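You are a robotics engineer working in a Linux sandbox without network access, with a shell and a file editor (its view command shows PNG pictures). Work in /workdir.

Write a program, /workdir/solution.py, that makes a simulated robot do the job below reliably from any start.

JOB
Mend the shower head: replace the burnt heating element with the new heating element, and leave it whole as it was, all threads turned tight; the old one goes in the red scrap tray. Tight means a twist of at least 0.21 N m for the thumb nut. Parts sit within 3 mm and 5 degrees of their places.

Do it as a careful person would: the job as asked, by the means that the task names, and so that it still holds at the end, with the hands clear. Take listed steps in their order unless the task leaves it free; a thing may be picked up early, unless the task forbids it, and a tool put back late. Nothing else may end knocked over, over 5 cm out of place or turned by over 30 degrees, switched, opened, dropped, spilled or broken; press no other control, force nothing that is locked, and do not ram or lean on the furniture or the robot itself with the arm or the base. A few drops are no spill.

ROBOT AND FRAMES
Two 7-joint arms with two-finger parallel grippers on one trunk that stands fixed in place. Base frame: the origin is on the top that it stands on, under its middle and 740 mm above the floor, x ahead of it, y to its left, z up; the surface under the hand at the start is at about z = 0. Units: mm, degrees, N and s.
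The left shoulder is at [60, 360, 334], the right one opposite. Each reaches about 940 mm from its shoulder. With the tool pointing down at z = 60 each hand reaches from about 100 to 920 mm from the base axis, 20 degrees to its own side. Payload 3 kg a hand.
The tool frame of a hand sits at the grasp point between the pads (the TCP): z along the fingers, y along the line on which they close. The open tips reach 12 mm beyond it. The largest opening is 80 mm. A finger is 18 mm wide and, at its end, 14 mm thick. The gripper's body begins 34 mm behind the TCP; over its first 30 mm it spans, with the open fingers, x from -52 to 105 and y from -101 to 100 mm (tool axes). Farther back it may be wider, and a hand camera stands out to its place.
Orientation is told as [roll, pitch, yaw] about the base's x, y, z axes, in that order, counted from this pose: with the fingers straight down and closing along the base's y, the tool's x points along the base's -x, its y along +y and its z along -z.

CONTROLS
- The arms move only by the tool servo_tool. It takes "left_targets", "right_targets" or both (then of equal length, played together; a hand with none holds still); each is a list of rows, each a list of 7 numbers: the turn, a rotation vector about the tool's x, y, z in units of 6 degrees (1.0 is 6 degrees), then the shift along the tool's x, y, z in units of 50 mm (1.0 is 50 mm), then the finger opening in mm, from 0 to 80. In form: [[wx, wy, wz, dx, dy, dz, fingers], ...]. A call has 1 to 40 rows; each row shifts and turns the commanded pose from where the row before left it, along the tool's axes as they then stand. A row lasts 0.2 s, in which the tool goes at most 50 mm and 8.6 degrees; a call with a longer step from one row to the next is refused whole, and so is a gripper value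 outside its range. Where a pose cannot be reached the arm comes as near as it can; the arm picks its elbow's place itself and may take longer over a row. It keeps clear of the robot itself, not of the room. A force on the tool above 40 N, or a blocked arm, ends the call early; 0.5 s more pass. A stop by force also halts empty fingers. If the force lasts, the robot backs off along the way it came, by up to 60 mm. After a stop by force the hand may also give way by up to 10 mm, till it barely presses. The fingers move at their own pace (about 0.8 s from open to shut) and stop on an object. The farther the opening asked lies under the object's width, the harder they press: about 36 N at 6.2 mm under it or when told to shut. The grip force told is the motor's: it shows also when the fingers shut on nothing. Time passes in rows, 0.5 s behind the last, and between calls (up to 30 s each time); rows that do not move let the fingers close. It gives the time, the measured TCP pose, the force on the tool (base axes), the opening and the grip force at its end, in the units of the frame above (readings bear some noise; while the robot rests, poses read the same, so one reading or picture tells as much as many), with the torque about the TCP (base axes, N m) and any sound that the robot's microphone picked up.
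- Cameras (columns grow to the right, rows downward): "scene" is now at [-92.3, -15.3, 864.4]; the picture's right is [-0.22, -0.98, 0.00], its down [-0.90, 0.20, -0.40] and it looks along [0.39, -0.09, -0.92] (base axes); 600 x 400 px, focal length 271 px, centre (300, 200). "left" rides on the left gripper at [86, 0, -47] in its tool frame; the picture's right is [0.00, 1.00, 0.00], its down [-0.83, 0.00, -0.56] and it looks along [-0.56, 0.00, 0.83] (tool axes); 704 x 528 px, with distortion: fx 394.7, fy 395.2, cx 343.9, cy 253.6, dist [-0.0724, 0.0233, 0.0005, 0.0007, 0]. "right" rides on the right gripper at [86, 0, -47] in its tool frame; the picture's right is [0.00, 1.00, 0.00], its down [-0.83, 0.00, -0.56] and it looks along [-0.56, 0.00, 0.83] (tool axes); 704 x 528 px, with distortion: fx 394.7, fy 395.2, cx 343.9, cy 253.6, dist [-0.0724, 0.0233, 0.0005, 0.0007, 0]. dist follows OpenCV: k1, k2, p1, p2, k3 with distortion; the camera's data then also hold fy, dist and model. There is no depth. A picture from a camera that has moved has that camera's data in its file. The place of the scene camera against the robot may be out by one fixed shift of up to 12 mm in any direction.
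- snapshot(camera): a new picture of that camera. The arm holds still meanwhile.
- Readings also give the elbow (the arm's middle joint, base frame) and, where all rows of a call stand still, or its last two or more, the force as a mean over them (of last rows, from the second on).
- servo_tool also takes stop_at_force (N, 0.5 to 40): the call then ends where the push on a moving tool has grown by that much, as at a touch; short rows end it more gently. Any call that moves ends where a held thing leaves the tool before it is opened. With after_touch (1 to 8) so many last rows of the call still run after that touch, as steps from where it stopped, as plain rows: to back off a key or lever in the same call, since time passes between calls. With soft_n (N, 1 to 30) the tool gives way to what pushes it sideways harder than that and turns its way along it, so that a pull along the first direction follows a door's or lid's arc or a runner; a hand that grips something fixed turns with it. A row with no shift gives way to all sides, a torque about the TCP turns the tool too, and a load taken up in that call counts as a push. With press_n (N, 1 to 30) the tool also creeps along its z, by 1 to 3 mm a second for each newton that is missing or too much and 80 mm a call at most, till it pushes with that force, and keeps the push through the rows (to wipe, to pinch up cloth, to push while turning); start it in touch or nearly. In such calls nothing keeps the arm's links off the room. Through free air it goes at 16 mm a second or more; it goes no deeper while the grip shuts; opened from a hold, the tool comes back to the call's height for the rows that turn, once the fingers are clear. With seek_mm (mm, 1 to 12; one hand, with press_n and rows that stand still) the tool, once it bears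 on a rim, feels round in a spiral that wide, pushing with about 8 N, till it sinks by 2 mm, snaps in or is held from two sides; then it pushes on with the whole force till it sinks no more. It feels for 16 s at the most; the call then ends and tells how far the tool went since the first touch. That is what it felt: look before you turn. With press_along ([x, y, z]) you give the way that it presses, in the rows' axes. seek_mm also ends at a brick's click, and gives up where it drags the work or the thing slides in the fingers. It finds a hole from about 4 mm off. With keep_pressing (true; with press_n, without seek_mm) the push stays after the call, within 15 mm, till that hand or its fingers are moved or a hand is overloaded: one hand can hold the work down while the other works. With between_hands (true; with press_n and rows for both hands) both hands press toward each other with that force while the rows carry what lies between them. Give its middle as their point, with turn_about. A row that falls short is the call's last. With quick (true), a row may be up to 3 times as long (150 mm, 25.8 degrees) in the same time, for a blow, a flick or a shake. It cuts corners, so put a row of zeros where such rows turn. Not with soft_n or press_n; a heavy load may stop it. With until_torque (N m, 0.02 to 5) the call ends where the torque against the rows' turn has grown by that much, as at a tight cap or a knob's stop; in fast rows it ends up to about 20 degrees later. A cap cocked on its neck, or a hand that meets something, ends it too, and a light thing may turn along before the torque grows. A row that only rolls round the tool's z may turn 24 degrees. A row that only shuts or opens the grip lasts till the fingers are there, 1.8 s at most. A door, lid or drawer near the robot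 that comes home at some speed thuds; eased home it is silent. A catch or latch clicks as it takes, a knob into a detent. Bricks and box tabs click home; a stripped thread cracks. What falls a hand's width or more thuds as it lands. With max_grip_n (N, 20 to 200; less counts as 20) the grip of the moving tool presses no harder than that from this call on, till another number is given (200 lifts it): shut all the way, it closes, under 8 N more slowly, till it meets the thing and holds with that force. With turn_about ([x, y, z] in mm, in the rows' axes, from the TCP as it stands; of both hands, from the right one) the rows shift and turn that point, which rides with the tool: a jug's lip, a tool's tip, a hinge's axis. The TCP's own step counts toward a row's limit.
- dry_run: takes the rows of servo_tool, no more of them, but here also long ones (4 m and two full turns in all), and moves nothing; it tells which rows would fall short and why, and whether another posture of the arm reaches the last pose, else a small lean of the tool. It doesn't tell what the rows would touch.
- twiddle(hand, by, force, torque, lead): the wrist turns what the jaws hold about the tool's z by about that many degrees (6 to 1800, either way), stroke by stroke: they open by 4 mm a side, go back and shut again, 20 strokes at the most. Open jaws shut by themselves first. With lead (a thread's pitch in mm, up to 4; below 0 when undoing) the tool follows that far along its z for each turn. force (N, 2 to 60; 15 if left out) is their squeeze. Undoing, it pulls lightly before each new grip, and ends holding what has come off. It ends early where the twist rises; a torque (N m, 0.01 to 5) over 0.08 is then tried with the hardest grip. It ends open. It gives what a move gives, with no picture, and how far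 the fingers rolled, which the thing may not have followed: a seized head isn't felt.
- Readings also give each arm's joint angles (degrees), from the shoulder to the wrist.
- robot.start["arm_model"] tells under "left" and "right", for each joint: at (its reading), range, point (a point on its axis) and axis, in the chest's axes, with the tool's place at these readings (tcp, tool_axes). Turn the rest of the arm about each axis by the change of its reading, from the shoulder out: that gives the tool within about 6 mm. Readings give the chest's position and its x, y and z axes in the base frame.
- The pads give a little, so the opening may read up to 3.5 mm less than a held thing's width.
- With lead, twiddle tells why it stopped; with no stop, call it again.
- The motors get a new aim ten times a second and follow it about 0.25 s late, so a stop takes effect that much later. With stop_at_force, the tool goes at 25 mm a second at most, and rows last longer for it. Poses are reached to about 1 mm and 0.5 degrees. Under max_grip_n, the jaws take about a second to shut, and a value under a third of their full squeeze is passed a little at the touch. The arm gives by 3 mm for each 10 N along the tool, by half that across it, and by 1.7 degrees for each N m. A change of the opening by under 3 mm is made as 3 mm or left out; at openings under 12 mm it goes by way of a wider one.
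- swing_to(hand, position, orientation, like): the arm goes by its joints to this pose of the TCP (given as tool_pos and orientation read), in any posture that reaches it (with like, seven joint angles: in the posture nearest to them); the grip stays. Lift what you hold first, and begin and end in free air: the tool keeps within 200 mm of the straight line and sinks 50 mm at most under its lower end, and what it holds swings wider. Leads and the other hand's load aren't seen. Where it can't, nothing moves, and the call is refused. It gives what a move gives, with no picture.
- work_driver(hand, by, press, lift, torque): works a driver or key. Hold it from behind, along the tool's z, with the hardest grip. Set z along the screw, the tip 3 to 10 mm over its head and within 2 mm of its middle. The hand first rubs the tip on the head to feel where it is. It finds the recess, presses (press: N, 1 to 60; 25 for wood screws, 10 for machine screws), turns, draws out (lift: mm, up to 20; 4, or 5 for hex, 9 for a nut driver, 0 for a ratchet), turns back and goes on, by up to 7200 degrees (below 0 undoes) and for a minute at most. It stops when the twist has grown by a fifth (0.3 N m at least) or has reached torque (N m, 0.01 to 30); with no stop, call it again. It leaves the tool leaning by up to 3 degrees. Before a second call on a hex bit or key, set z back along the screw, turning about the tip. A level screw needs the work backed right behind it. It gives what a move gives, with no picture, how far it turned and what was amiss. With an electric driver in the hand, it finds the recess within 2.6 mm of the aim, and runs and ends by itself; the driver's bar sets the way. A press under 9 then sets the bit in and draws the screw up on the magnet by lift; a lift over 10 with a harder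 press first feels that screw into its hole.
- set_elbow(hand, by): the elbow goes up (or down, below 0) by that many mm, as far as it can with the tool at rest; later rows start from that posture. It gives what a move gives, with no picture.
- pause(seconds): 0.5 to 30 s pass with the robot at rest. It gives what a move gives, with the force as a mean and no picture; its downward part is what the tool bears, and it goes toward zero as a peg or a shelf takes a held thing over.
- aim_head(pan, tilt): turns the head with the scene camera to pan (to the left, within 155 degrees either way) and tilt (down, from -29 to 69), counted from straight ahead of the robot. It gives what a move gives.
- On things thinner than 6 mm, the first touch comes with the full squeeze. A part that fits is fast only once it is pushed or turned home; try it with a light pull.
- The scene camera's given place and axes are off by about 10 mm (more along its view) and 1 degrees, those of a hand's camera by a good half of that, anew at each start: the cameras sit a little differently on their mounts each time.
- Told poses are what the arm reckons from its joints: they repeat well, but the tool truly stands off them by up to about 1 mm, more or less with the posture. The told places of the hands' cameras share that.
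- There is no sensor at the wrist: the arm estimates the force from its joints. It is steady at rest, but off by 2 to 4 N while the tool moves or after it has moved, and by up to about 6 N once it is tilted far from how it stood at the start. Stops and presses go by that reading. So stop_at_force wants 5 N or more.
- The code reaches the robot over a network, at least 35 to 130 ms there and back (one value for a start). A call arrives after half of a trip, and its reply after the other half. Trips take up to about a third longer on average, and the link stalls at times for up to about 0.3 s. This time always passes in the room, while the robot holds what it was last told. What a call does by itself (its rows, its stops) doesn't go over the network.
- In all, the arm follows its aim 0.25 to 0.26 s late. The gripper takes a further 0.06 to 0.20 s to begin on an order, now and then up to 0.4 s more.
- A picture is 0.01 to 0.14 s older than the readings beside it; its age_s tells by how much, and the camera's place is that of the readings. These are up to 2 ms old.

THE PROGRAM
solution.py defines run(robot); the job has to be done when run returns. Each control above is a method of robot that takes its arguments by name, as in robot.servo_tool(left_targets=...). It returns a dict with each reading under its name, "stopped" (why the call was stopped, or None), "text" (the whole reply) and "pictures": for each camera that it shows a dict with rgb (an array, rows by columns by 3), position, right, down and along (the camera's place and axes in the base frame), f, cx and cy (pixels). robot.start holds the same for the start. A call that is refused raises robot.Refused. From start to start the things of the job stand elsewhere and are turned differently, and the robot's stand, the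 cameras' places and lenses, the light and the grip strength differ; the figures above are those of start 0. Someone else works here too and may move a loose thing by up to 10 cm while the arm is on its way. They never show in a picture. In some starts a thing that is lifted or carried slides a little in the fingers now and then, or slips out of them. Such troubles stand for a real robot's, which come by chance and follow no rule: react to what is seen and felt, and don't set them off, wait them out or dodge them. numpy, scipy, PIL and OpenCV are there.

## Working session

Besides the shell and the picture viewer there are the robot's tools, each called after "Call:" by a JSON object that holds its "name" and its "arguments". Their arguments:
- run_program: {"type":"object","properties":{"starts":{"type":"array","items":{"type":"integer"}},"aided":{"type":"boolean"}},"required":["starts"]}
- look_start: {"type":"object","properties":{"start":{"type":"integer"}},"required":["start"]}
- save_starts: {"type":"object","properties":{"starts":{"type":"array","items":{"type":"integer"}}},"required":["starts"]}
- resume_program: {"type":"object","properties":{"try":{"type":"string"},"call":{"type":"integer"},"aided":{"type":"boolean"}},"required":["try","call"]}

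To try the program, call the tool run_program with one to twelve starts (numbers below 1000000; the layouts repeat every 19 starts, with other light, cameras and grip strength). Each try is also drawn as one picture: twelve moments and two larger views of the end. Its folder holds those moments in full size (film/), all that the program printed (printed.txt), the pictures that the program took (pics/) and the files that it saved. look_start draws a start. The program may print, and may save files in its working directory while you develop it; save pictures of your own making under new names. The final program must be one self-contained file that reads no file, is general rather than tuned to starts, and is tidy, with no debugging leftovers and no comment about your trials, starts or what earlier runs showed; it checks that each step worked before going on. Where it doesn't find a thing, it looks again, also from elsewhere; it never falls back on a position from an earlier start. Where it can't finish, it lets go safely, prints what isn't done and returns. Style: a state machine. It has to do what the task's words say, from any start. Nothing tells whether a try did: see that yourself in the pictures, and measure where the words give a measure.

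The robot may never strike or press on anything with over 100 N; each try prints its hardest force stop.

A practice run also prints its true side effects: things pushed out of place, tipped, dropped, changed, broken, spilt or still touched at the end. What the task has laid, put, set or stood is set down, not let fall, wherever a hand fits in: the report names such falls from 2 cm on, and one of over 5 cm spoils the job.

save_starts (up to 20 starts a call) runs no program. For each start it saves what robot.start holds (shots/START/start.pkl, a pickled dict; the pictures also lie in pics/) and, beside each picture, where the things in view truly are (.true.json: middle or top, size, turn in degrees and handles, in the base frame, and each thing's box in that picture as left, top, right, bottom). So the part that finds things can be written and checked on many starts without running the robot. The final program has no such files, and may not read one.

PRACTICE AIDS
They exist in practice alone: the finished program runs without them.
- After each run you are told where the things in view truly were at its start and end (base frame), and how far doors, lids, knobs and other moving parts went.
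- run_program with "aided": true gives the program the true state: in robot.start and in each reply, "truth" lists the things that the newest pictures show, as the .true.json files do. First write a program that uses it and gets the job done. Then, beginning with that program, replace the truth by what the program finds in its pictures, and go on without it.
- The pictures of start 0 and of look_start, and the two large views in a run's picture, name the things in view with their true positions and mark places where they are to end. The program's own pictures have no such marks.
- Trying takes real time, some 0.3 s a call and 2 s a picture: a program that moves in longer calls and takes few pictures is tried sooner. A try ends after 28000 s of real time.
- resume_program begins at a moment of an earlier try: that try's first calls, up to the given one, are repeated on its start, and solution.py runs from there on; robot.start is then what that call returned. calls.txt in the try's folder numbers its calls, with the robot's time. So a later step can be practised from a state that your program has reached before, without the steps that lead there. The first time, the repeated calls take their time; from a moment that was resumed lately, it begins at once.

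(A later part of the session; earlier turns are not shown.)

Call:
{"name": "run_program", "arguments": {"starts": [0,1,4,17], "aided": true}}

```text
start 0: the program ran to its end; ended at 8 s after 5 calls; force stops 1, the hardest at 40 N; side effects: du head is still touched; picture: runs/018_start0/film.png
truly, at the start (base frame, mm): heating element middle [227.0, 206.0, 21.0], turned -1.0 degrees; spray head middle [270.0, 40.0, 120.0], turned -90.0 degrees; thumb nut middle [270.0, 40.0, 158.0], turned -90.0 degrees; end cap middle [270.0, 40.0, 175.0], turned -90.0 degrees; scrap top [320.0, -260.0, 4.0], turned -90.0 degrees; washer tin middle [640.0, 500.0, 159.0], turned -90.0 degrees; putty tin middle [640.0, -480.0, 146.0], turned -90.0 degrees; shower leaflet middle [619.0, 53.0, 133.0], turned -91.0 degrees
truly, at the end (base frame, mm): heating element middle [227.0, 206.0, 21.0], turned -1.0 degrees; spray head middle [270.0, 40.0, 120.0], turned -90.0 degrees; thumb nut middle [270.0, 40.0, 158.0], turned -90.0 degrees; end cap middle [270.0, 40.0, 175.0], turned -90.0 degrees; scrap top [320.0, -260.0, 4.0], turned -90.0 degrees; putty tin middle [640.0, -480.0, 146.0], turned -90.0 degrees; shower leaflet middle [619.0, 53.0, 133.0], turned -91.0 degrees; red scrap tray middle [320.0, -260.0, 14.0], turned -90.0 degrees

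start 1: the program ran to its end; ended at 6 s after 3 calls; force stops 1, the hardest at 53 N; side effects: du head is still touched; picture: runs/018_start1/film.png
truly, at the start (base frame, mm): heating element middle [209.0, 197.0, 21.0], turned 29.0 degrees; spray head middle [270.0, 90.0, 120.0], turned -90.0 degrees; thumb nut middle [270.0, 90.0, 158.0], turned -90.0 degrees; end cap middle [270.0, 90.0, 175.0], turned -90.0 degrees; scrap top [320.0, -210.0, 4.0], turned -90.0 degrees; washer tin middle [640.0, 550.0, 159.0], turned -90.0 degrees; shower leaflet middle [610.0, 81.0, 133.0], turned -100.0 degrees; putty tin middle [640.0, -430.0, 146.0], turned -90.0 degrees
truly, at the end (base frame, mm): heating element middle [209.0, 197.0, 21.0], turned 29.0 degrees; spray head middle [270.0, 90.0, 120.0], turned -90.0 degrees; scrap top [320.0, -210.0, 4.0], turned -90.0 degrees; putty tin middle [640.0, -430.0, 146.0], turned -90.0 degrees; shower leaflet middle [610.0, 81.0, 133.0], turned -100.0 degrees; red scrap tray middle [320.0, -210.0, 14.0], turned -90.0 degrees

start 4: the program ran to its end; ended at 7 s after 5 calls; force stops 1, the hardest at 72 N; side effects: du head is still touched; picture: runs/018_start4/film.png
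truly, at the start (base frame, mm): heating element middle [170.0, 170.0, 21.0], turned 4.0 degrees; spray head middle [270.0, 40.0, 120.0], turned -90.0 degrees; thumb nut middle [270.0, 40.0, 158.0], turned -90.0 degrees; end cap middle [270.0, 40.0, 175.0], turned -90.0 degrees; scrap top [320.0, -260.0, 4.0], turned -90.0 degrees; putty tin middle [640.0, -480.0, 146.0], turned -90.0 degrees; washer tin middle [640.0, 500.0, 159.0], turned -90.0 degrees; shower leaflet middle [596.0, 24.0, 133.0], turned -79.0 degrees; red scrap tray middle [320.0, -260.0, 14.0], turned -90.0 degrees
truly, at the end (base frame, mm): heating element middle [170.0, 170.0, 21.0], turned 4.0 degrees; spray head middle [270.0, 40.0, 120.0], turned -90.0 degrees; scrap top [320.0, -260.0, 4.0], turned -90.0 degrees; putty tin middle [640.0, -480.0, 146.0], turned -90.0 degrees; shower leaflet middle [596.0, 24.0, 133.0], turned -79.0 degrees

start 17: the program ran to its end; ended at 8 s after 5 calls; force stops 1, the hardest at 48 N; side effects: du head is still touched; picture: runs/018_start17/film.png
truly, at the start (base frame, mm): heating element middle [190.0, 199.0, 21.0], turned 161.0 degrees; spray head middle [270.0, 40.0, 120.0], turned -90.0 degrees; thumb nut middle [270.0, 40.0, 158.0], turned -90.0 degrees; end cap middle [270.0, 40.0, 175.0], turned -90.0 degrees; scrap top [320.0, -260.0, 4.0], turned -90.0 degrees; putty tin middle [640.0, -480.0, 146.0], turned -90.0 degrees; shower leaflet middle [563.0, 42.0, 133.0], turned -92.0 degrees; washer tin middle [640.0, 500.0, 159.0], turned -90.0 degrees
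truly, at the end (base frame, mm): heating element middle [190.0, 199.0, 21.0], turned 161.0 degrees; spray head middle [270.0, 40.0, 120.0], turned -90.0 degrees; end cap middle [270.0, 40.0, 175.0], turned -90.0 degrees; scrap top [320.0, -260.0, 4.0], turned -90.0 degrees; putty tin middle [640.0, -480.0, 146.0], turned -90.0 degrees; shower leaflet middle [563.0, 42.0, 133.0], turned -92.0 degrees; red scrap tray middle [320.0, -260.0, 14.0], turned -90.0 degrees
```

```bash
cd /workdir; ls; ls dev runs; cat dev/base.py; cat dev/kin.py
```

```text
dev
pics
runs
shots
solution.py
start0
view
dev:
base.py
e1.py
e10.py
e11.py
e12.py
e13.py
e2.py
e3.py
e4.py
e5.py
e6.py
e7.py
e8.py
e9.py
kin.py
m.py

runs:
002_start0
003_start0
004_start0
005_start0
006_start0
007_start0
008_start0
009_start0
010_start0
011_start0
012_start0
013_start0
014_start0
015_start0
016_start0
017_start0
018_start0
018_start1
018_start17
018_start4
import math, pickle
import numpy as np, cv2
from scipy.spatial.transform import Rotation as Rot

R0 = np.diag([-1.0, 1.0, -1.0])
def rpy(r=0, p=0, y=0):
    return Rot.from_euler('xyz', [r, p, y], degrees=True).as_matrix() @ R0

class B:
    def __init__(s, robot):
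        s.r = robot; s.last = robot.start; s.n = 0
        s.grip = {h: robot.start[h + '_finger_gap'] for h in ('left', 'right')}
        s.truth = {}
        s.upd(robot.start)
    def upd(s, rep):
        if 'left_tool_pos' in rep: s.last = rep
        t = rep.get('truth')
        if t:
            if isinstance(t, dict): t = t.get('things', t)
            try:
                for x in t: s.truth[x['name']] = x
            except Exception as e: print('truth?', t)
        return rep
    def pos(s, h): return np.array(s.last[h + '_tool_pos'], float)
    def rot(s, h): return rpy(*s.last[h + '_orientation'])
    def rows(s, h, p, R=None, g=None, step=45, turn=8, p0=None, Ra=None):
        p0 = s.pos(h) if p0 is None else p0; Ra = s.rot(h) if Ra is None else Ra
        R = Ra if R is None else R
        g = s.grip[h] if g is None else g
        rv = Rot.from_matrix(Ra.T @ R).as_rotvec(degrees=True)
        d = np.array(p, float) - p0
        n = max(1, math.ceil(np.linalg.norm(d) / step), math.ceil(np.linalg.norm(rv) / turn))
        out = []
        for i in range(n):
            Ri = Ra @ Rot.from_rotvec(rv * i / n, degrees=True).as_matrix()
            out.append([*(rv / n / 6), *(Ri.T @ d / n / 50), g])
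        return [[float(v) for v in r] for r in out]
    def servo(s, h, rows, **k):
        s.grip[h] = rows[-1][6]
        for i in range(0, len(rows), 40):
            rep = s.upd(s.r.servo_tool(**{h + '_targets': rows[i:i + 40]}, **k))
            if rep['stopped']: break
        return rep
    def move(s, h, p, R=None, g=None, step=45, turn=8, **k):
        rep = s.servo(h, s.rows(h, p, R, g, step, turn), **k)
        if k or rep['stopped'] or 'reach' in rep['text'] or 'heard' in rep['text']: s.show(h, 'move->%s' % np.round(p, 1), rep)
        if 'out of reach' in rep['text'] or (rep['stopped'] and 'stop_at_force' not in k): raise SystemExit
        return rep
    def fingers(s, h, g, n=1, **k):
        rep = s.servo(h, [[0, 0, 0, 0, 0, 0, g]] * n, **k)
        s.show(h, 'fingers %s' % g, rep)
        return rep
    def show(s, h, tag, rep):
        print(tag, '| t', rep['clock'], 'p', rep[h + '_tool_pos'], 'o', rep[h + '_orientation'], 'F', rep[h + '_wrist_force'], 'T', rep[h + '_ft_torque'],
              'gap', rep[h + '_finger_gap'], 'gf', rep[h + '_grasp_force'], 'STOP' if rep['stopped'] else '')
        extra = [l for l in rep['text'].split('\n') if not l.startswith(('left_', 'right_', 'clock', 'chest', 'head pan')) and 'joints allow' not in l and 'stops so far' not in l and 'as much as was asked' not in l]
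        if extra: print('    ', ' / '.join(extra)[:200])
    def snap(s, cam, tag=''):
        rep = s.upd(s.r.snapshot(camera=cam))
        pic = rep['pictures'][cam]
        s.n += 1
        name = 'my%02d_%s_%s' % (s.n, cam, tag)
        pickle.dump(dict(pic=pic, truth=rep.get('truth'), rd={k: v for k, v in s.last.items() if k not in ('pictures', 'text')}), open(name + '.pkl', 'wb'))
        return pic
    def tr(s, *names):
        for n, x in s.truth.items():
            if not names or any(a in n for a in names): print('   TRUE', n, x.get('centre', x.get('top')), x['size'], 'yaw', x['yaw'], 'tilt', x.get('tilt'), x.get('foot_top_z'))

CAM_P = np.array([86., 0, -47]); CAM_A = np.array([-0.5633, 0, 0.8262])
def look_pose(target, dist, R):
    """TCP for which the hand camera looks at target from dist with the tool turned R."""
    return np.array(target, float) - R @ (CAM_A * dist + CAM_P)
import pickle, numpy as np
from scipy.spatial.transform import Rotation as Rot
from scipy.optimize import least_squares
R0=np.diag([-1.,1,-1])
def rpy(r=0,p=0,y=0): return Rot.from_euler('xyz',[r,p,y],degrees=True).as_matrix()@R0
st=pickle.load(open('/workdir/shots/0/start.pkl','rb'))
def rod(a,t):
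    K=np.array([[0,-a[2],a[1]],[a[2],0,-a[0]],[-a[1],a[0],0]]); return np.eye(3)+np.sin(t)*K+(1-np.cos(t))*K@K
class Arm:
    def __init__(s,h):
        m=st['arm_model'][h]; c=np.array(st['chest position'])
        s.q0=np.array(m['at']); s.rng=np.array(m['range']); s.P=np.array(m['point'])+c; s.A=np.array(m['axis']); s.A/=np.linalg.norm(s.A,axis=1)[:,None]
        s.tcp=np.array(m['tcp'])+c; s.T=np.array(m['tool_axes']).T
    def fk(s,q):
        R=np.eye(3); t=np.zeros(3); pts=[]; ax=[]
        for i in range(7):
            pts.append(R@s.P[i]+t); ax.append(R@s.A[i])
            Ri=rod(s.A[i],np.radians(q[i]-s.q0[i]))
            t=t+R@(s.P[i]-Ri@s.P[i]); R=R@Ri
        return R@s.tcp+t,R@s.T,np.array(pts),np.array(ax)
    def ik(s,p,R,q=None,it=200):
        q=np.array(s.q0 if q is None else q,float); mid=s.rng.mean(1); half=(s.rng[:,1]-s.rng[:,0])/2
        for k in range(it):
            pp,RR,pts,ax=s.fk(q)
            e=np.r_[(p-pp)/300,Rot.from_matrix(R@RR.T).as_rotvec()]
            J=np.vstack([np.cross(ax,pp-pts).T/300,ax.T])
            Ji=J.T@np.linalg.inv(J@J.T+1e-3*np.eye(6))
            u=(q-mid)/half
            dq=Ji@e+(np.eye(7)-Ji@J)@(-0.3*u**5)*(k<it-10)
            dq*=min(1,0.2/max(1e-9,abs(dq).max()))
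            q=np.clip(q+np.degrees(dq),s.rng[:,0],s.rng[:,1])
        return q,np.linalg.norm(e[:3])*300,np.degrees(np.linalg.norm(e[3:]))
    def margin(s,q): return np.minimum(q-s.rng[:,0],s.rng[:,1]-q)
```

```bash
cd /workdir; cat dev/e12.py; cat dev/m.py; cat shots/0/pics/000_scene.true.json | head -c 3000
```

```text
def run(robot):
    b = B(robot)
    H = np.array([270., 40, 0])
    SH = {'left': np.array([60., 360]), 'right': np.array([60., -360])}
    def RR(h, P, t): return rpy(0, t, math.degrees(math.atan2(P[1] - SH[h][1], P[0] - 60)))
    def put(h, name, P, zg, g, zseat, t, off=(0,0,0), grip=200):
        P = np.array([P[0], P[1], 0.]); R2 = RR(h, P, t); R = RR(h, H, t)
        b.move(h, b.pos(h) * [1,1,0] + [0,0,260])
        b.move(h, P + [0,0,260], R2, g=g)
        b.move(h, P + [0,0,zg + 75], R2)
        b.snap(h, name + '_over')
        b.move(h, P + [0,0,zg + 8], R2)
        b.move(h, P + [0,0,zg], R2, step=3)
        b.fingers(h, 0, max_grip_n=grip)
        b.move(h, P + [0,0,10 + zg], R2, step=5)
        b.move(h, P + [0,0,190 + zg], R2, step=40)
        b.move(h, H + off + [0,0,190 + zg], R, step=40)
        b.move(h, H + off + [0,0,183 + zg], R, step=3)
        b.snap(h, name + '_up'); b.tr(name)
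        b.move(h, H + off + [0,0,zseat + zg + 3], R, step=5, stop_at_force=6)
        print('  foot', round(b.pos(h)[2] - zg, 1), zseat)
        if name == 'thumb': return
        for k in range(3):
            if b.pos(h)[2] - zg < zseat + 1: break
            rep = b.servo(h, [[0]*7]*3, press_n=8, seek_mm=3, press_along=[float(v) for v in R.T @ [0,0,-1]])
            b.show(h, 'seek', rep)
            print('  foot', round(b.pos(h)[2] - zg, 1), zseat)
        b.fingers(h, g)
        b.move(h, H + [0,0,220], R, step=25)
        b.snap(h, name + '_done'); b.tr(name)
    put('left', 'heating el', (227, 206), 33, 52, 62, 47, (1.2, 0, 0))
    b.move('left', [330, 200, 350])
    b.move('left', [380, 450, 400], rpy(0, 0, 0))
    put('right', 'chamber', (312, -532), 36, 64, 62, 47)
    b.tr('seal')
    put('right', 'filter', (320, -420), 19, 44, 118, 47, (0, 1.5, 0))
    b.move('right', [330, -300, 400], rpy(0, 0, 0))
    b.move('right', [430, -450, 400], rpy(0, 0, 0))
    put('left', 'spray', (400, 380), 63.5, 44, 88, 0)
    put('left', 'thumb', (400, 230), 13.5, 48, 152, 0)
    b.snap('left', 'nut'); b.tr('nut')
#!/usr/bin/env python3
"""mosaic: m.py out cols scale file...   (pkl or png; hand pictures are turned upright)"""
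import sys, pickle, cv2, numpy as np, os
out, cols, sc = sys.argv[1], int(sys.argv[2]), float(sys.argv[3])
ims=[]
import glob
items=[]
for f in sys.argv[4:]:
    crop=None
    if '@' in f: f,c=f.split('@'); crop=[int(v) for v in c.split(',')]
    items+=[(g,crop) for g in sorted(glob.glob(f))]
for f,crop in items:
    if f.endswith('.pkl'): im=np.ascontiguousarray(pickle.load(open(f,'rb'))['pic']['rgb'][:,:,::-1])
    else: im=cv2.imread(f)
    if im.shape[1]==704: im=cv2.rotate(im,cv2.ROTATE_180)
    if crop: im=im[crop[1]:crop[3],crop[0]:crop[2]]
    im=cv2.resize(im,None,fx=sc,fy=sc,interpolation=cv2.INTER_CUBIC if sc>1 else cv2.INTER_AREA)
    cv2.putText(im,os.path.basename(f)[:-4],(4,14),0,0.45,(255,255,0),1)
    ims.append(im)
h=max(i.shape[0] for i in ims); w=max(i.shape[1] for i in ims)
ims=[cv2.copyMakeBorder(i,0,h-i.shape[0],0,w-i.shape[1],0) for i in ims]
while len(ims)%cols: ims.append(np.zeros_like(ims[0]))
cv2.imwrite('/workdir/view/'+out+'.png',np.vstack([np.hstack(ims[i:i+cols]) for i in range(0,len(ims),cols)]))
{"time_s": 0.0, "things": [{"name": "heating element", "centre": [227.0, 206.0, 21.0], "size": [35.0, 35.0, 42.0], "yaw": -1.0, "tilt": 0, "foot_top_z": [0.0, 42.0], "box": [201, 224, 215, 238]}, {"name": "spray head", "centre": [270.0, 40.0, 120.0], "size": [112.0, 112.0, 64.0], "yaw": -90.0, "tilt": 0, "foot_top_z": [88.0, 152.0], "box": [233, 178, 272, 217]}, {"name": "thumb nut", "centre": [270.0, 40.0, 158.0], "size": [32.0, 32.0, 12.0], "yaw": -90.0, "tilt": 0, "foot_top_z": [152.0, 164.0], "box": [245, 185, 256, 196]}, {"name": "end cap", "centre": [270.0, 40.0, 175.0], "size": [20.0, 20.0, 18.0], "yaw": -90.0, "tilt": 0, "foot_top_z": [166.0, 184.0], "box": [246, 184, 254, 192]}, {"name": "scrap", "top": [320.0, -260.0, 4.0], "size": [114.0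, 94.0], "yaw": -90.0}, {"name": "washer tin", "centre": [640.0, 500.0, 159.0], "size": [58.0, 58.0, 85.0], "yaw": -90.0, "tilt": 0, "foot_top_z": [116.0, 201.0], "box": [73, 102, 109, 133]}, {"name": "putty tin", "centre": [640.0, -480.0, 146.0], "size": [64.0, 64.0, 60.0], "yaw": -90.0, "tilt": 0, "foot_top_z": [116.0, 176.0], "box": [367, 61, 389, 87]}, {"name": "shower leaflet", "centre": [619.0, 53.0, 133.0], "size": [420.0, 193.0, 265.0], "yaw": -91.0, "tilt": 0, "foot_top_z": [0.0, 265.0], "box": [152, 52, 297, 159]}]}
```

```bash
cd /workdir; python3 dev/m.py s0 2 1.3 start0/pics/000_scene.png shots/3/pics/000_scene.png shots/12/pics/000_scene.png shots/14/pics/000_scene.png; ls runs/014_start0 runs/015_start0 runs/016_start0 runs/017_start0 | head -120
```

```text
runs/014_start0:
calls.txt
film
film.png
my01_left_heating el_over.pkl
pics
printed.txt
solution.py

runs/015_start0:
calls.txt
film
film.png
my01_left_.pkl
my02_left_.pkl
my03_left_.pkl
my04_left_.pkl
my05_left_.pkl
my06_left_.pkl
my07_left_.pkl
my08_left_.pkl
my09_left_.pkl
my10_left_.pkl
my11_left_.pkl
my12_left_.pkl
my13_left_.pkl
my14_left_.pkl
my15_left_.pkl
my16_left_.pkl
my17_left_.pkl
my18_left_.pkl
my19_left_.pkl
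my20_left_.pkl
pics
printed.txt
solution.py

runs/016_start0:
calls.txt
film
film.png
my01_left_heating el_over.pkl
my02_left_heating el_up.pkl
my03_left_heating el_done.pkl
my04_right_chamber_over.pkl
my05_right_chamber_up.pkl
my06_right_chamber_done.pkl
my07_right_filter_over.pkl
my08_right_filter_up.pkl
my09_right_filter_done.pkl
my10_left_spray_over.pkl
pics
printed.txt
solution.py

runs/017_start0:
calls.txt
film
film.png
my01_left_heating el_over.pkl
pics
printed.txt
solution.py
```

View /workdir/view/s0.png

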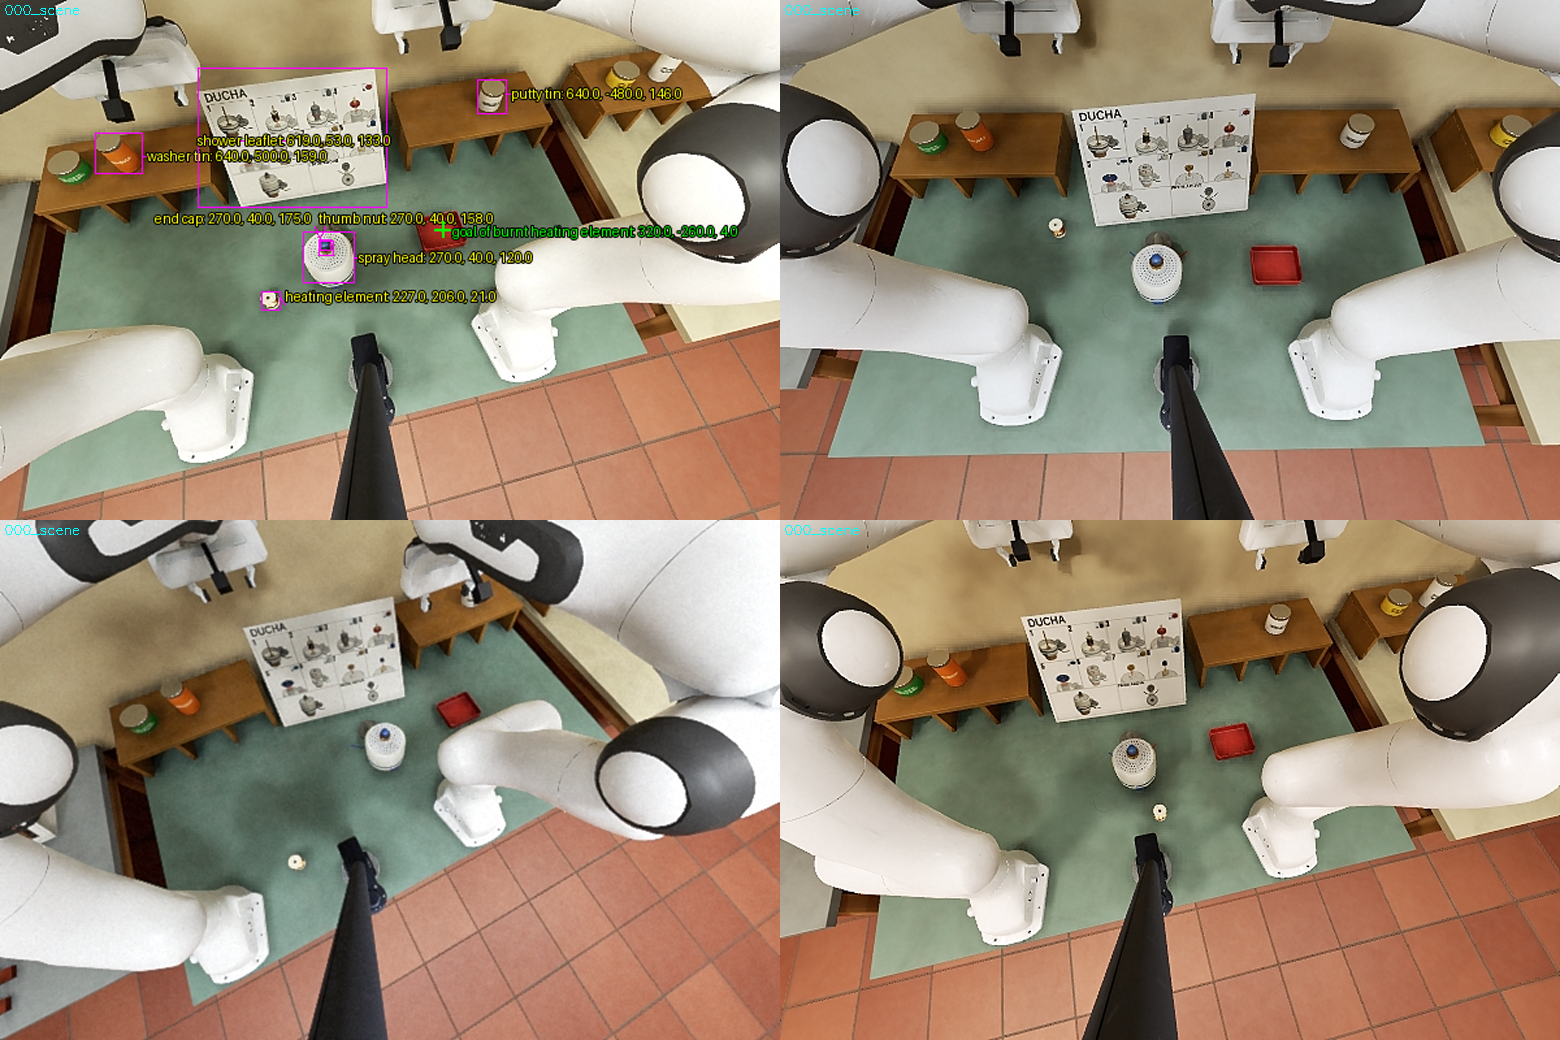

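```bash
cd /workdir; cat runs/016_start0/printed.txt | cut -c1-260 | tail -50; echo ======; cat runs/017_start0/printed.txt | cut -c1-260 | tail -20; sed -n 148,175p runs/017_start0/calls.txt | cut -c1-200
```

```text
fingers 0 | t 423.3 p [227.7, 206.4, 33.1] o [-0.1, 47.2, -42.6] F [2.6, -2.3, -0.4] T [0.32, 0.14, 0.2] gap 34.6 gf 35.6 
   TRUE heating element [271.0, 40.0, 204.0] [35.0, 35.0, 42.0] yaw -15.0 tilt 0 [183.0, 225.0]
   TRUE burnt heating element [320.0, -260.0, 25.0] [35.0, 35.0, 42.0] yaw -132.0 tilt 0 [4.0, 46.0]
move->[271.2  40.  201. ] | t 431.7 p [270.9, 39.9, 200.9] o [-0.3, 46.8, -57.0] F [0.8, 0.2, 0.1] T [-0.05, 0.01, 0.46] gap 34.6 gf 35.5 
move->[271.2  40.   92. ] | t 433.4 p [271.1, 39.8, 183.3] o [-0.4, 46.8, -57.0] F [-0.8, -0.1, 1.4] T [-0.05, -0.05, 0.22] gap 34.6 gf 36.1 STOP
  seat 150.3 62
fingers 52 | t 434.6 p [271.1, 39.9, 183.2] o [-0.4, 46.8, -57.0] F [-0.4, -0.2, 0.5] T [-0.06, -0.06, 0.2] gap 51.6 gf 0.1 
   TRUE heating element [271.0, 39.0, 172.0] [35.0, 35.0, 42.0] yaw -15.0 tilt 0 [150.0, 193.0]
   TRUE burnt heating element [320.0, -260.0, 25.0] [35.0, 35.0, 42.0] yaw -132.0 tilt 0 [4.0, 46.0]
fingers 0 | t 449.0 p [312.0, -531.8, 38.3] o [0.1, 46.9, -34.6] F [-0.2, -1.6, -1.1] T [0.16, 0.22, -0.15] gap 46.2 gf 36.4 
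move->[270.  40. 228.] | t 456.7 p [270.0, 40.0, 227.9] o [-0.4, 47.5, 62.0] F [-0.3, -2.3, 2.2] T [0.08, -0.07, 0.17] gap 46.4 gf 36.0 
     heard: thud
   TRUE heating chamber [263.0, 29.0, 212.0] [47.0, 47.0, 47.0] yaw -73.0 tilt 63 [173.0, 250.0]
move->[270.  40. 206.] | t 460.0 p [270.2, 39.5, 207.1] o [0.1, 46.6, 62.6] F [-1.0, -0.2, -0.7] T [0.37, -0.21, 0.11] gap 46.0 gf 35.3 
move->[270.  40.  97.] | t 461.1 p [270.3, 39.1, 204.7] o [0.0, 46.8, 62.6] F [-0.8, -0.7, -0.5] T [0.29, -0.07, 0.11] gap 46.0 gf 35.4 STOP
  seat 166.7 62
fingers 64 | t 462.1 p [270.3, 39.1, 204.6] o [0.0, 46.9, 62.6] F [-0.7, -0.1, -1.0] T [0.31, -0.07, 0.11] gap 64.0 gf 0.1 
     heard: thud
   TRUE heating chamber [339.0, -119.0, 24.0] [47.0, 47.0, 47.0] yaw -160.0 tilt 90 [-8.0, 55.0]
   TRUE seal ring [290.0, 58.0, 67.0] [38.0, 38.0, 9.0] yaw -39.0 tilt 0 [62.0, 71.0]
fingers 0 | t 472.0 p [320.4, -419.5, 18.9] o [0.1, 46.7, -12.7] F [-0.9, -0.9, -1.9] T [0.35, 0.19, -0.17] gap 22.6 gf 36.0 
   TRUE filter screen [269.0, 41.0, 191.0] [80.0, 80.0, 16.0] yaw -97.0 tilt 0 [183.0, 199.0]
move->[270.   41.5 187. ] | t 482.3 p [270.2, 41.3, 186.8] o [-0.1, 46.8, 62.2] F [-0.6, 1.6, -1.7] T [0.26, -0.03, 0.22] gap 22.6 gf 36.4 
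move->[270.   41.5 134. ] | t 484.0 p [269.7, 41.3, 169.5] o [-0.1, 46.8, 62.3] F [-0.8, 1.1, -0.7] T [0.27, -0.15, 0.17] gap 22.6 gf 36.1 STOP
  seat 150.5 118
fingers 44 | t 485.0 p [269.6, 41.5, 169.5] o [0.3, 47.1, 62.5] F [0.0, 1.2, -1.0] T [0.31, -0.08, 0.1] gap 43.6 gf 0.0 
   TRUE filter screen [269.0, 41.0, 159.0] [80.0, 80.0, 16.0] yaw -97.0 tilt 0 [150.0, 167.0]
fingers 0 | t 497.9 p [400.1, 380.0, 63.6] o [0.0, -0.1, 3.4] F [0.8, 0.5, -0.9] T [0.01, -0.1, 0.02] gap 27.4 gf 36.0 
move->[270.   40.  253.5] | t 502.5 p [342.8, 232.3, 254.2] o [0.1, 0.2, -23.0] F [-0.4, 0.0, -1.3] T [0.23, -0.12, 0.03] gap 0.0 gf 20.5 STOP
     heard: thud / stopped in row 6 (left hand): the held thing left the tool; the commanded pose is now the measured one
======
fingers 0 | t 423.3 p [227.7, 206.4, 33.1] o [-0.1, 47.2, -42.6] F [2.6, -2.3, -0.4] T [0.32, 0.14, 0.2] gap 34.6 gf 35.6 
move->[227. 206. 223.] | t 425.6 p [226.2, 206.2, 174.0] o [0.0, 46.5, -42.6] F [1.8, 0.3, -0.6] T [0.03, 0.19, 0.41] gap 0.0 gf 27.8 STOP
     stopped in row 4 (left hand): the held thing left the tool; the commanded pose is now the measured one
148 409.4 s servo_tool
149 411.0 s servo_tool
150 412.4 s servo_tool
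151 414.6 s servo_tool
152 416.0 s servo_tool
153 416.1 s snapshot
154 417.6 s servo_tool
155 418.4 s servo_tool
156 419.8 s servo_tool
157 419.9 s snapshot
158 420.9 s servo_tool
159 422.1 s servo_tool
160 423.3 s servo_tool
161 424.3 s servo_tool
162 425.6 s servo_tool
```

```bash
cd /workdir; sed -e 's/\[0,0,190 + zg\], R2, step=40/[0,0,190 + zg], R2, step=25/' dev/e12.py > dev/e14.py; cat dev/base.py dev/e14.py > solution.py
```

```text
(no output)
```

Call:
{"name": "resume_program", "arguments": {"try": "014_start0", "call": 153, "aided": true}}

```text
start 0: the program ran to its end; ended at 602 s after 89 calls; force stops 0; side effects: du nut is still touched; picture: runs/019_start0/film.png
truly, at the start (base frame, mm): heating element middle [227.0, 206.0, 21.0], turned -1.0 degrees; spray head middle [270.0, 40.0, 120.0], turned -90.0 degrees; thumb nut middle [270.0, 40.0, 158.0], turned -90.0 degrees; end cap middle [270.0, 40.0, 175.0], turned -90.0 degrees; scrap top [320.0, -260.0, 4.0], turned -90.0 degrees; washer tin middle [640.0, 500.0, 159.0], turned -90.0 degrees; putty tin middle [640.0, -480.0, 146.0], turned -90.0 degrees; shower leaflet middle [619.0, 53.0, 133.0], turned -91.0 degrees
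truly, at the end (base frame, mm): spray head middle [269.0, 40.0, 120.0], turned -124.0 degrees; thumb nut middle [270.0, 40.0, 165.0], turned 31.0 degrees; end cap middle [400.0, 149.0, 9.0], turned -90.0 degrees; burnt heating element middle [320.0, -260.0, 25.0], turned -132.0 degrees; scrap top [320.0, -260.0, 4.0], turned -90.0 degrees; putty tin middle [640.0, -480.0, 146.0], turned -90.0 degrees; red scrap tray middle [320.0, -260.0, 14.0], turned -90.0 degrees; shower leaflet middle [619.0, 53.0, 133.0], turned -91.0 degrees
3.4 gf 0.1 
   TRUE heating chamber [270.0, 40.0, 86.0] [47.0, 47.0, 47.0] yaw -95.0 tilt 0 [62.0, 109.0]
   TRUE seal ring [271.0, 40.0, 114.0] [38.0, 38.0, 9.0] yaw -99.0 tilt 0 [109.0, 118.0]
fingers 0 | t 534.3 p [320.4, -420.2, 19.1] o [-0.5, 47.1, -13.2] F [-0.1, 0.0, -0.5] T [0.3, 0.28, -0.06] gap 22.6 gf 36.5 
   TRUE filter screen [270.0, 41.0, 192.0] [80.0, 80.0, 16.0] yaw -97.0 tilt 0 [183.0, 200.0]
move->[270.   41.5 140. ] | t 544.2 p [270.0, 41.2, 169.5] o [0.6, 47.0, 62.9] F [-0.8, 0.7, -0.3] T [0.23, 0.02, 0.02] gap 22.6 gf 35.8 STOP
  foot 150.5 118
seek | t 552.3 p [269.5, 40.6, 137.3] o [-0.3, 46.9, 61.9] F [-0.6, 0.6, 0.5] T [0.39, -0.13, 0.22] gap 22.6 gf 35.8 STOP
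     the right tool went since the first touch: [-0.4, -0.6, -32.5] / stopped in row 3 (right hand): it sank and bears again, or is held from two sides; the commanded pose is now the measured one
  foot 118.3 118
fingers 44 | t 553.3 p [269.5, 40.6, 137.2] o [-0.3, 46.9, 61.9] F [-1.2, 0.9, 0.2] T [0.39, -0.15, 0.23] gap 43.6 gf 0.0 
   TRUE filter screen [269.0, 40.0, 126.0] [80.0, 80.0, 16.0] yaw -97.0 tilt 0 [118.0, 134.0]
fingers 0 | t 566.6 p [399.4, 379.5, 62.8] o [0.0, 0.1, 3.2] F [0.8, -0.2, -1.6] T [0.17, -0.04, 0.15] gap 27.4 gf 36.5 
   TRUE spray head [271.0, 40.0, 216.0] [112.0, 112.0, 64.0] yaw -124.0 tilt 0 [184.0, 248.0]
move->[270.   40.  154.5] | t 578.5 p [270.2, 40.0, 154.0] o [-0.2, -0.1, -56.6] F [0.9, -0.2, -2.2] T [0.21, 0.15, 0.18] gap 27.4 gf 35.8 
  foot 90.5 88
seek | t 582.8 p [269.5, 40.9, 151.1] o [-0.1, -0.2, -56.6] F [0.2, 0.2, -0.1] T [0.11, -0.07, 0.12] gap 27.4 gf 35.9 STOP
     the left tool went since the first touch: [-1.1, 0.9, 0.0] / stopped in row 3 (left hand): it sank and bears again, or is held from two sides; the commanded pose is now the measured one
  foot 87.6 88
fingers 44 | t 583.8 p [269.5, 40.9, 151.0] o [-0.1, -0.2, -56.6] F [-0.9, 0.1, -0.4] T [0.1, -0.06, 0.12] gap 43.5 gf 0.0 
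   TRUE spray head [269.0, 40.0, 120.0] [112.0, 112.0, 64.0] yaw -124.0 tilt 0 [88.0, 152.0]
fingers 0 | t 593.1 p [400.3, 229.9, 13.9] o [0.0, 0.0, -21.2] F [-0.2, -0.6, -1.4] T [0.26, 0.04, 0.14] gap 31.3 gf 35.8 
   TRUE thumb nut [270.0, 40.0, 188.0] [32.0, 32.0, 12.0] yaw 31.0 tilt 0 [182.0, 194.0]
move->[270.   40.  168.5] | t 601.6 p [270.3, 39.7, 173.4] o [0.0, 0.1, -56.8] F [0.5, 0.6, -0.4] T [0.07, 0.09, 0.14] gap 31.3 gf 36.3 STOP
  foot 159.9 152
   TRUE thumb nut [270.0, 40.0, 165.0] [32.0, 32.0, 12.0] yaw 31.0 tilt 0 [159.0, 171.0]
```

```bash
cd /workdir; cat runs/019_start0/printed.txt | cut -c1-230 | head -24; tail -3 runs/019_start0/calls.txt; python3 dev/m.py a 3 0.75 'runs/019_start0/my*_up.pkl' runs/019_start0/my*nut.pkl
```

```text
fingers 0 | t 423.3 p [227.7, 206.4, 33.1] o [-0.1, 47.2, -42.6] F [2.6, -2.3, -0.4] T [0.32, 0.14, 0.2] gap 34.6 gf 35.6 
   TRUE heating element [271.0, 40.0, 204.0] [35.0, 35.0, 42.0] yaw -15.0 tilt 0 [183.0, 225.0]
   TRUE burnt heating element [320.0, -260.0, 25.0] [35.0, 35.0, 42.0] yaw -132.0 tilt 0 [4.0, 46.0]
move->[271.2  40.   98. ] | t 431.8 p [271.4, 40.5, 183.3] o [-0.1, 46.9, -56.8] F [2.0, -0.8, 0.7] T [0.04, 0.2, 0.48] gap 34.6 gf 35.5 STOP
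  foot 150.3 62
seek | t 441.4 p [270.1, 40.8, 107.9] o [1.0, 46.9, -55.9] F [1.2, 0.7, -0.3] T [-0.06, -0.06, 0.37] gap 34.6 gf 36.1 
     the left tool went since the first touch: [-1.1, 0.2, -75.4]
  foot 74.9 62
seek | t 459.8 p [269.6, 40.2, 94.6] o [-0.6, 47.1, -56.8] F [15.2, 0.4, 4.3] T [0.18, 0.39, 0.46] gap 34.6 gf 35.6 
     the left tool went since the first touch: [-0.8, -0.5, -0.3]
  foot 61.6 62
fingers 52 | t 461.5 p [269.7, 40.2, 94.5] o [-0.6, 47.1, -56.8] F [1.3, -0.7, -0.8] T [0.13, 0.15, 0.39] gap 51.4 gf 0.1 
   TRUE heating element [269.0, 40.0, 83.0] [35.0, 35.0, 42.0] yaw -15.0 tilt 0 [62.0, 104.0]
   TRUE burnt heating element [320.0, -260.0, 25.0] [35.0, 35.0, 42.0] yaw -132.0 tilt 0 [4.0, 46.0]
fingers 0 | t 476.9 p [311.9, -531.5, 35.9] o [-0.3, 46.6, -34.5] F [-0.6, -2.2, -0.1] T [0.23, 0.29, -0.15] gap 46.6 gf 36.8 
   TRUE heating chamber [270.0, 40.0, 208.0] [47.0, 47.0, 47.0] yaw -92.0 tilt 0 [184.0, 232.0]
move->[270.  40. 101.] | t 488.9 p [270.8, 39.7, 149.2] o [0.1, 46.8, 62.1] F [-0.9, 1.7, -1.0] T [0.23, -0.16, 0.16] gap 46.6 gf 36.2 STOP
  foot 113.2 62
seek | t 496.7 p [270.6, 40.5, 145.1] o [1.1, 48.1, 62.8] F [-1.9, 0.2, -1.6] T [0.38, -0.18, 0.26] gap 46.6 gf 35.9 STOP
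     the right tool went since the first touch: [-0.4, 0.3, -3.7] / stopped in row 3 (right hand): it sank and bears again, or is held from two sides; the commanded pose is now the measured one
  foot 109.1 62
seek | t 503.0 p [270.1, 40.4, 125.4] o [0.8, 48.8, 62.6] F [-1.1, 0.5, 0.3] T [0.32, -0.06, 0.2] gap 46.6 gf 36.0 STOP
     the right tool went since the first touch: [-0.3, -0.1, -16.8] / stopped in row 3 (right hand): it sank and bears again, or is held from two sides; the commanded pose is now the measured one
  foot 89.4 62
240 599.6 s snapshot
241 601.6 s servo_tool
242 601.7 s snapshot
```

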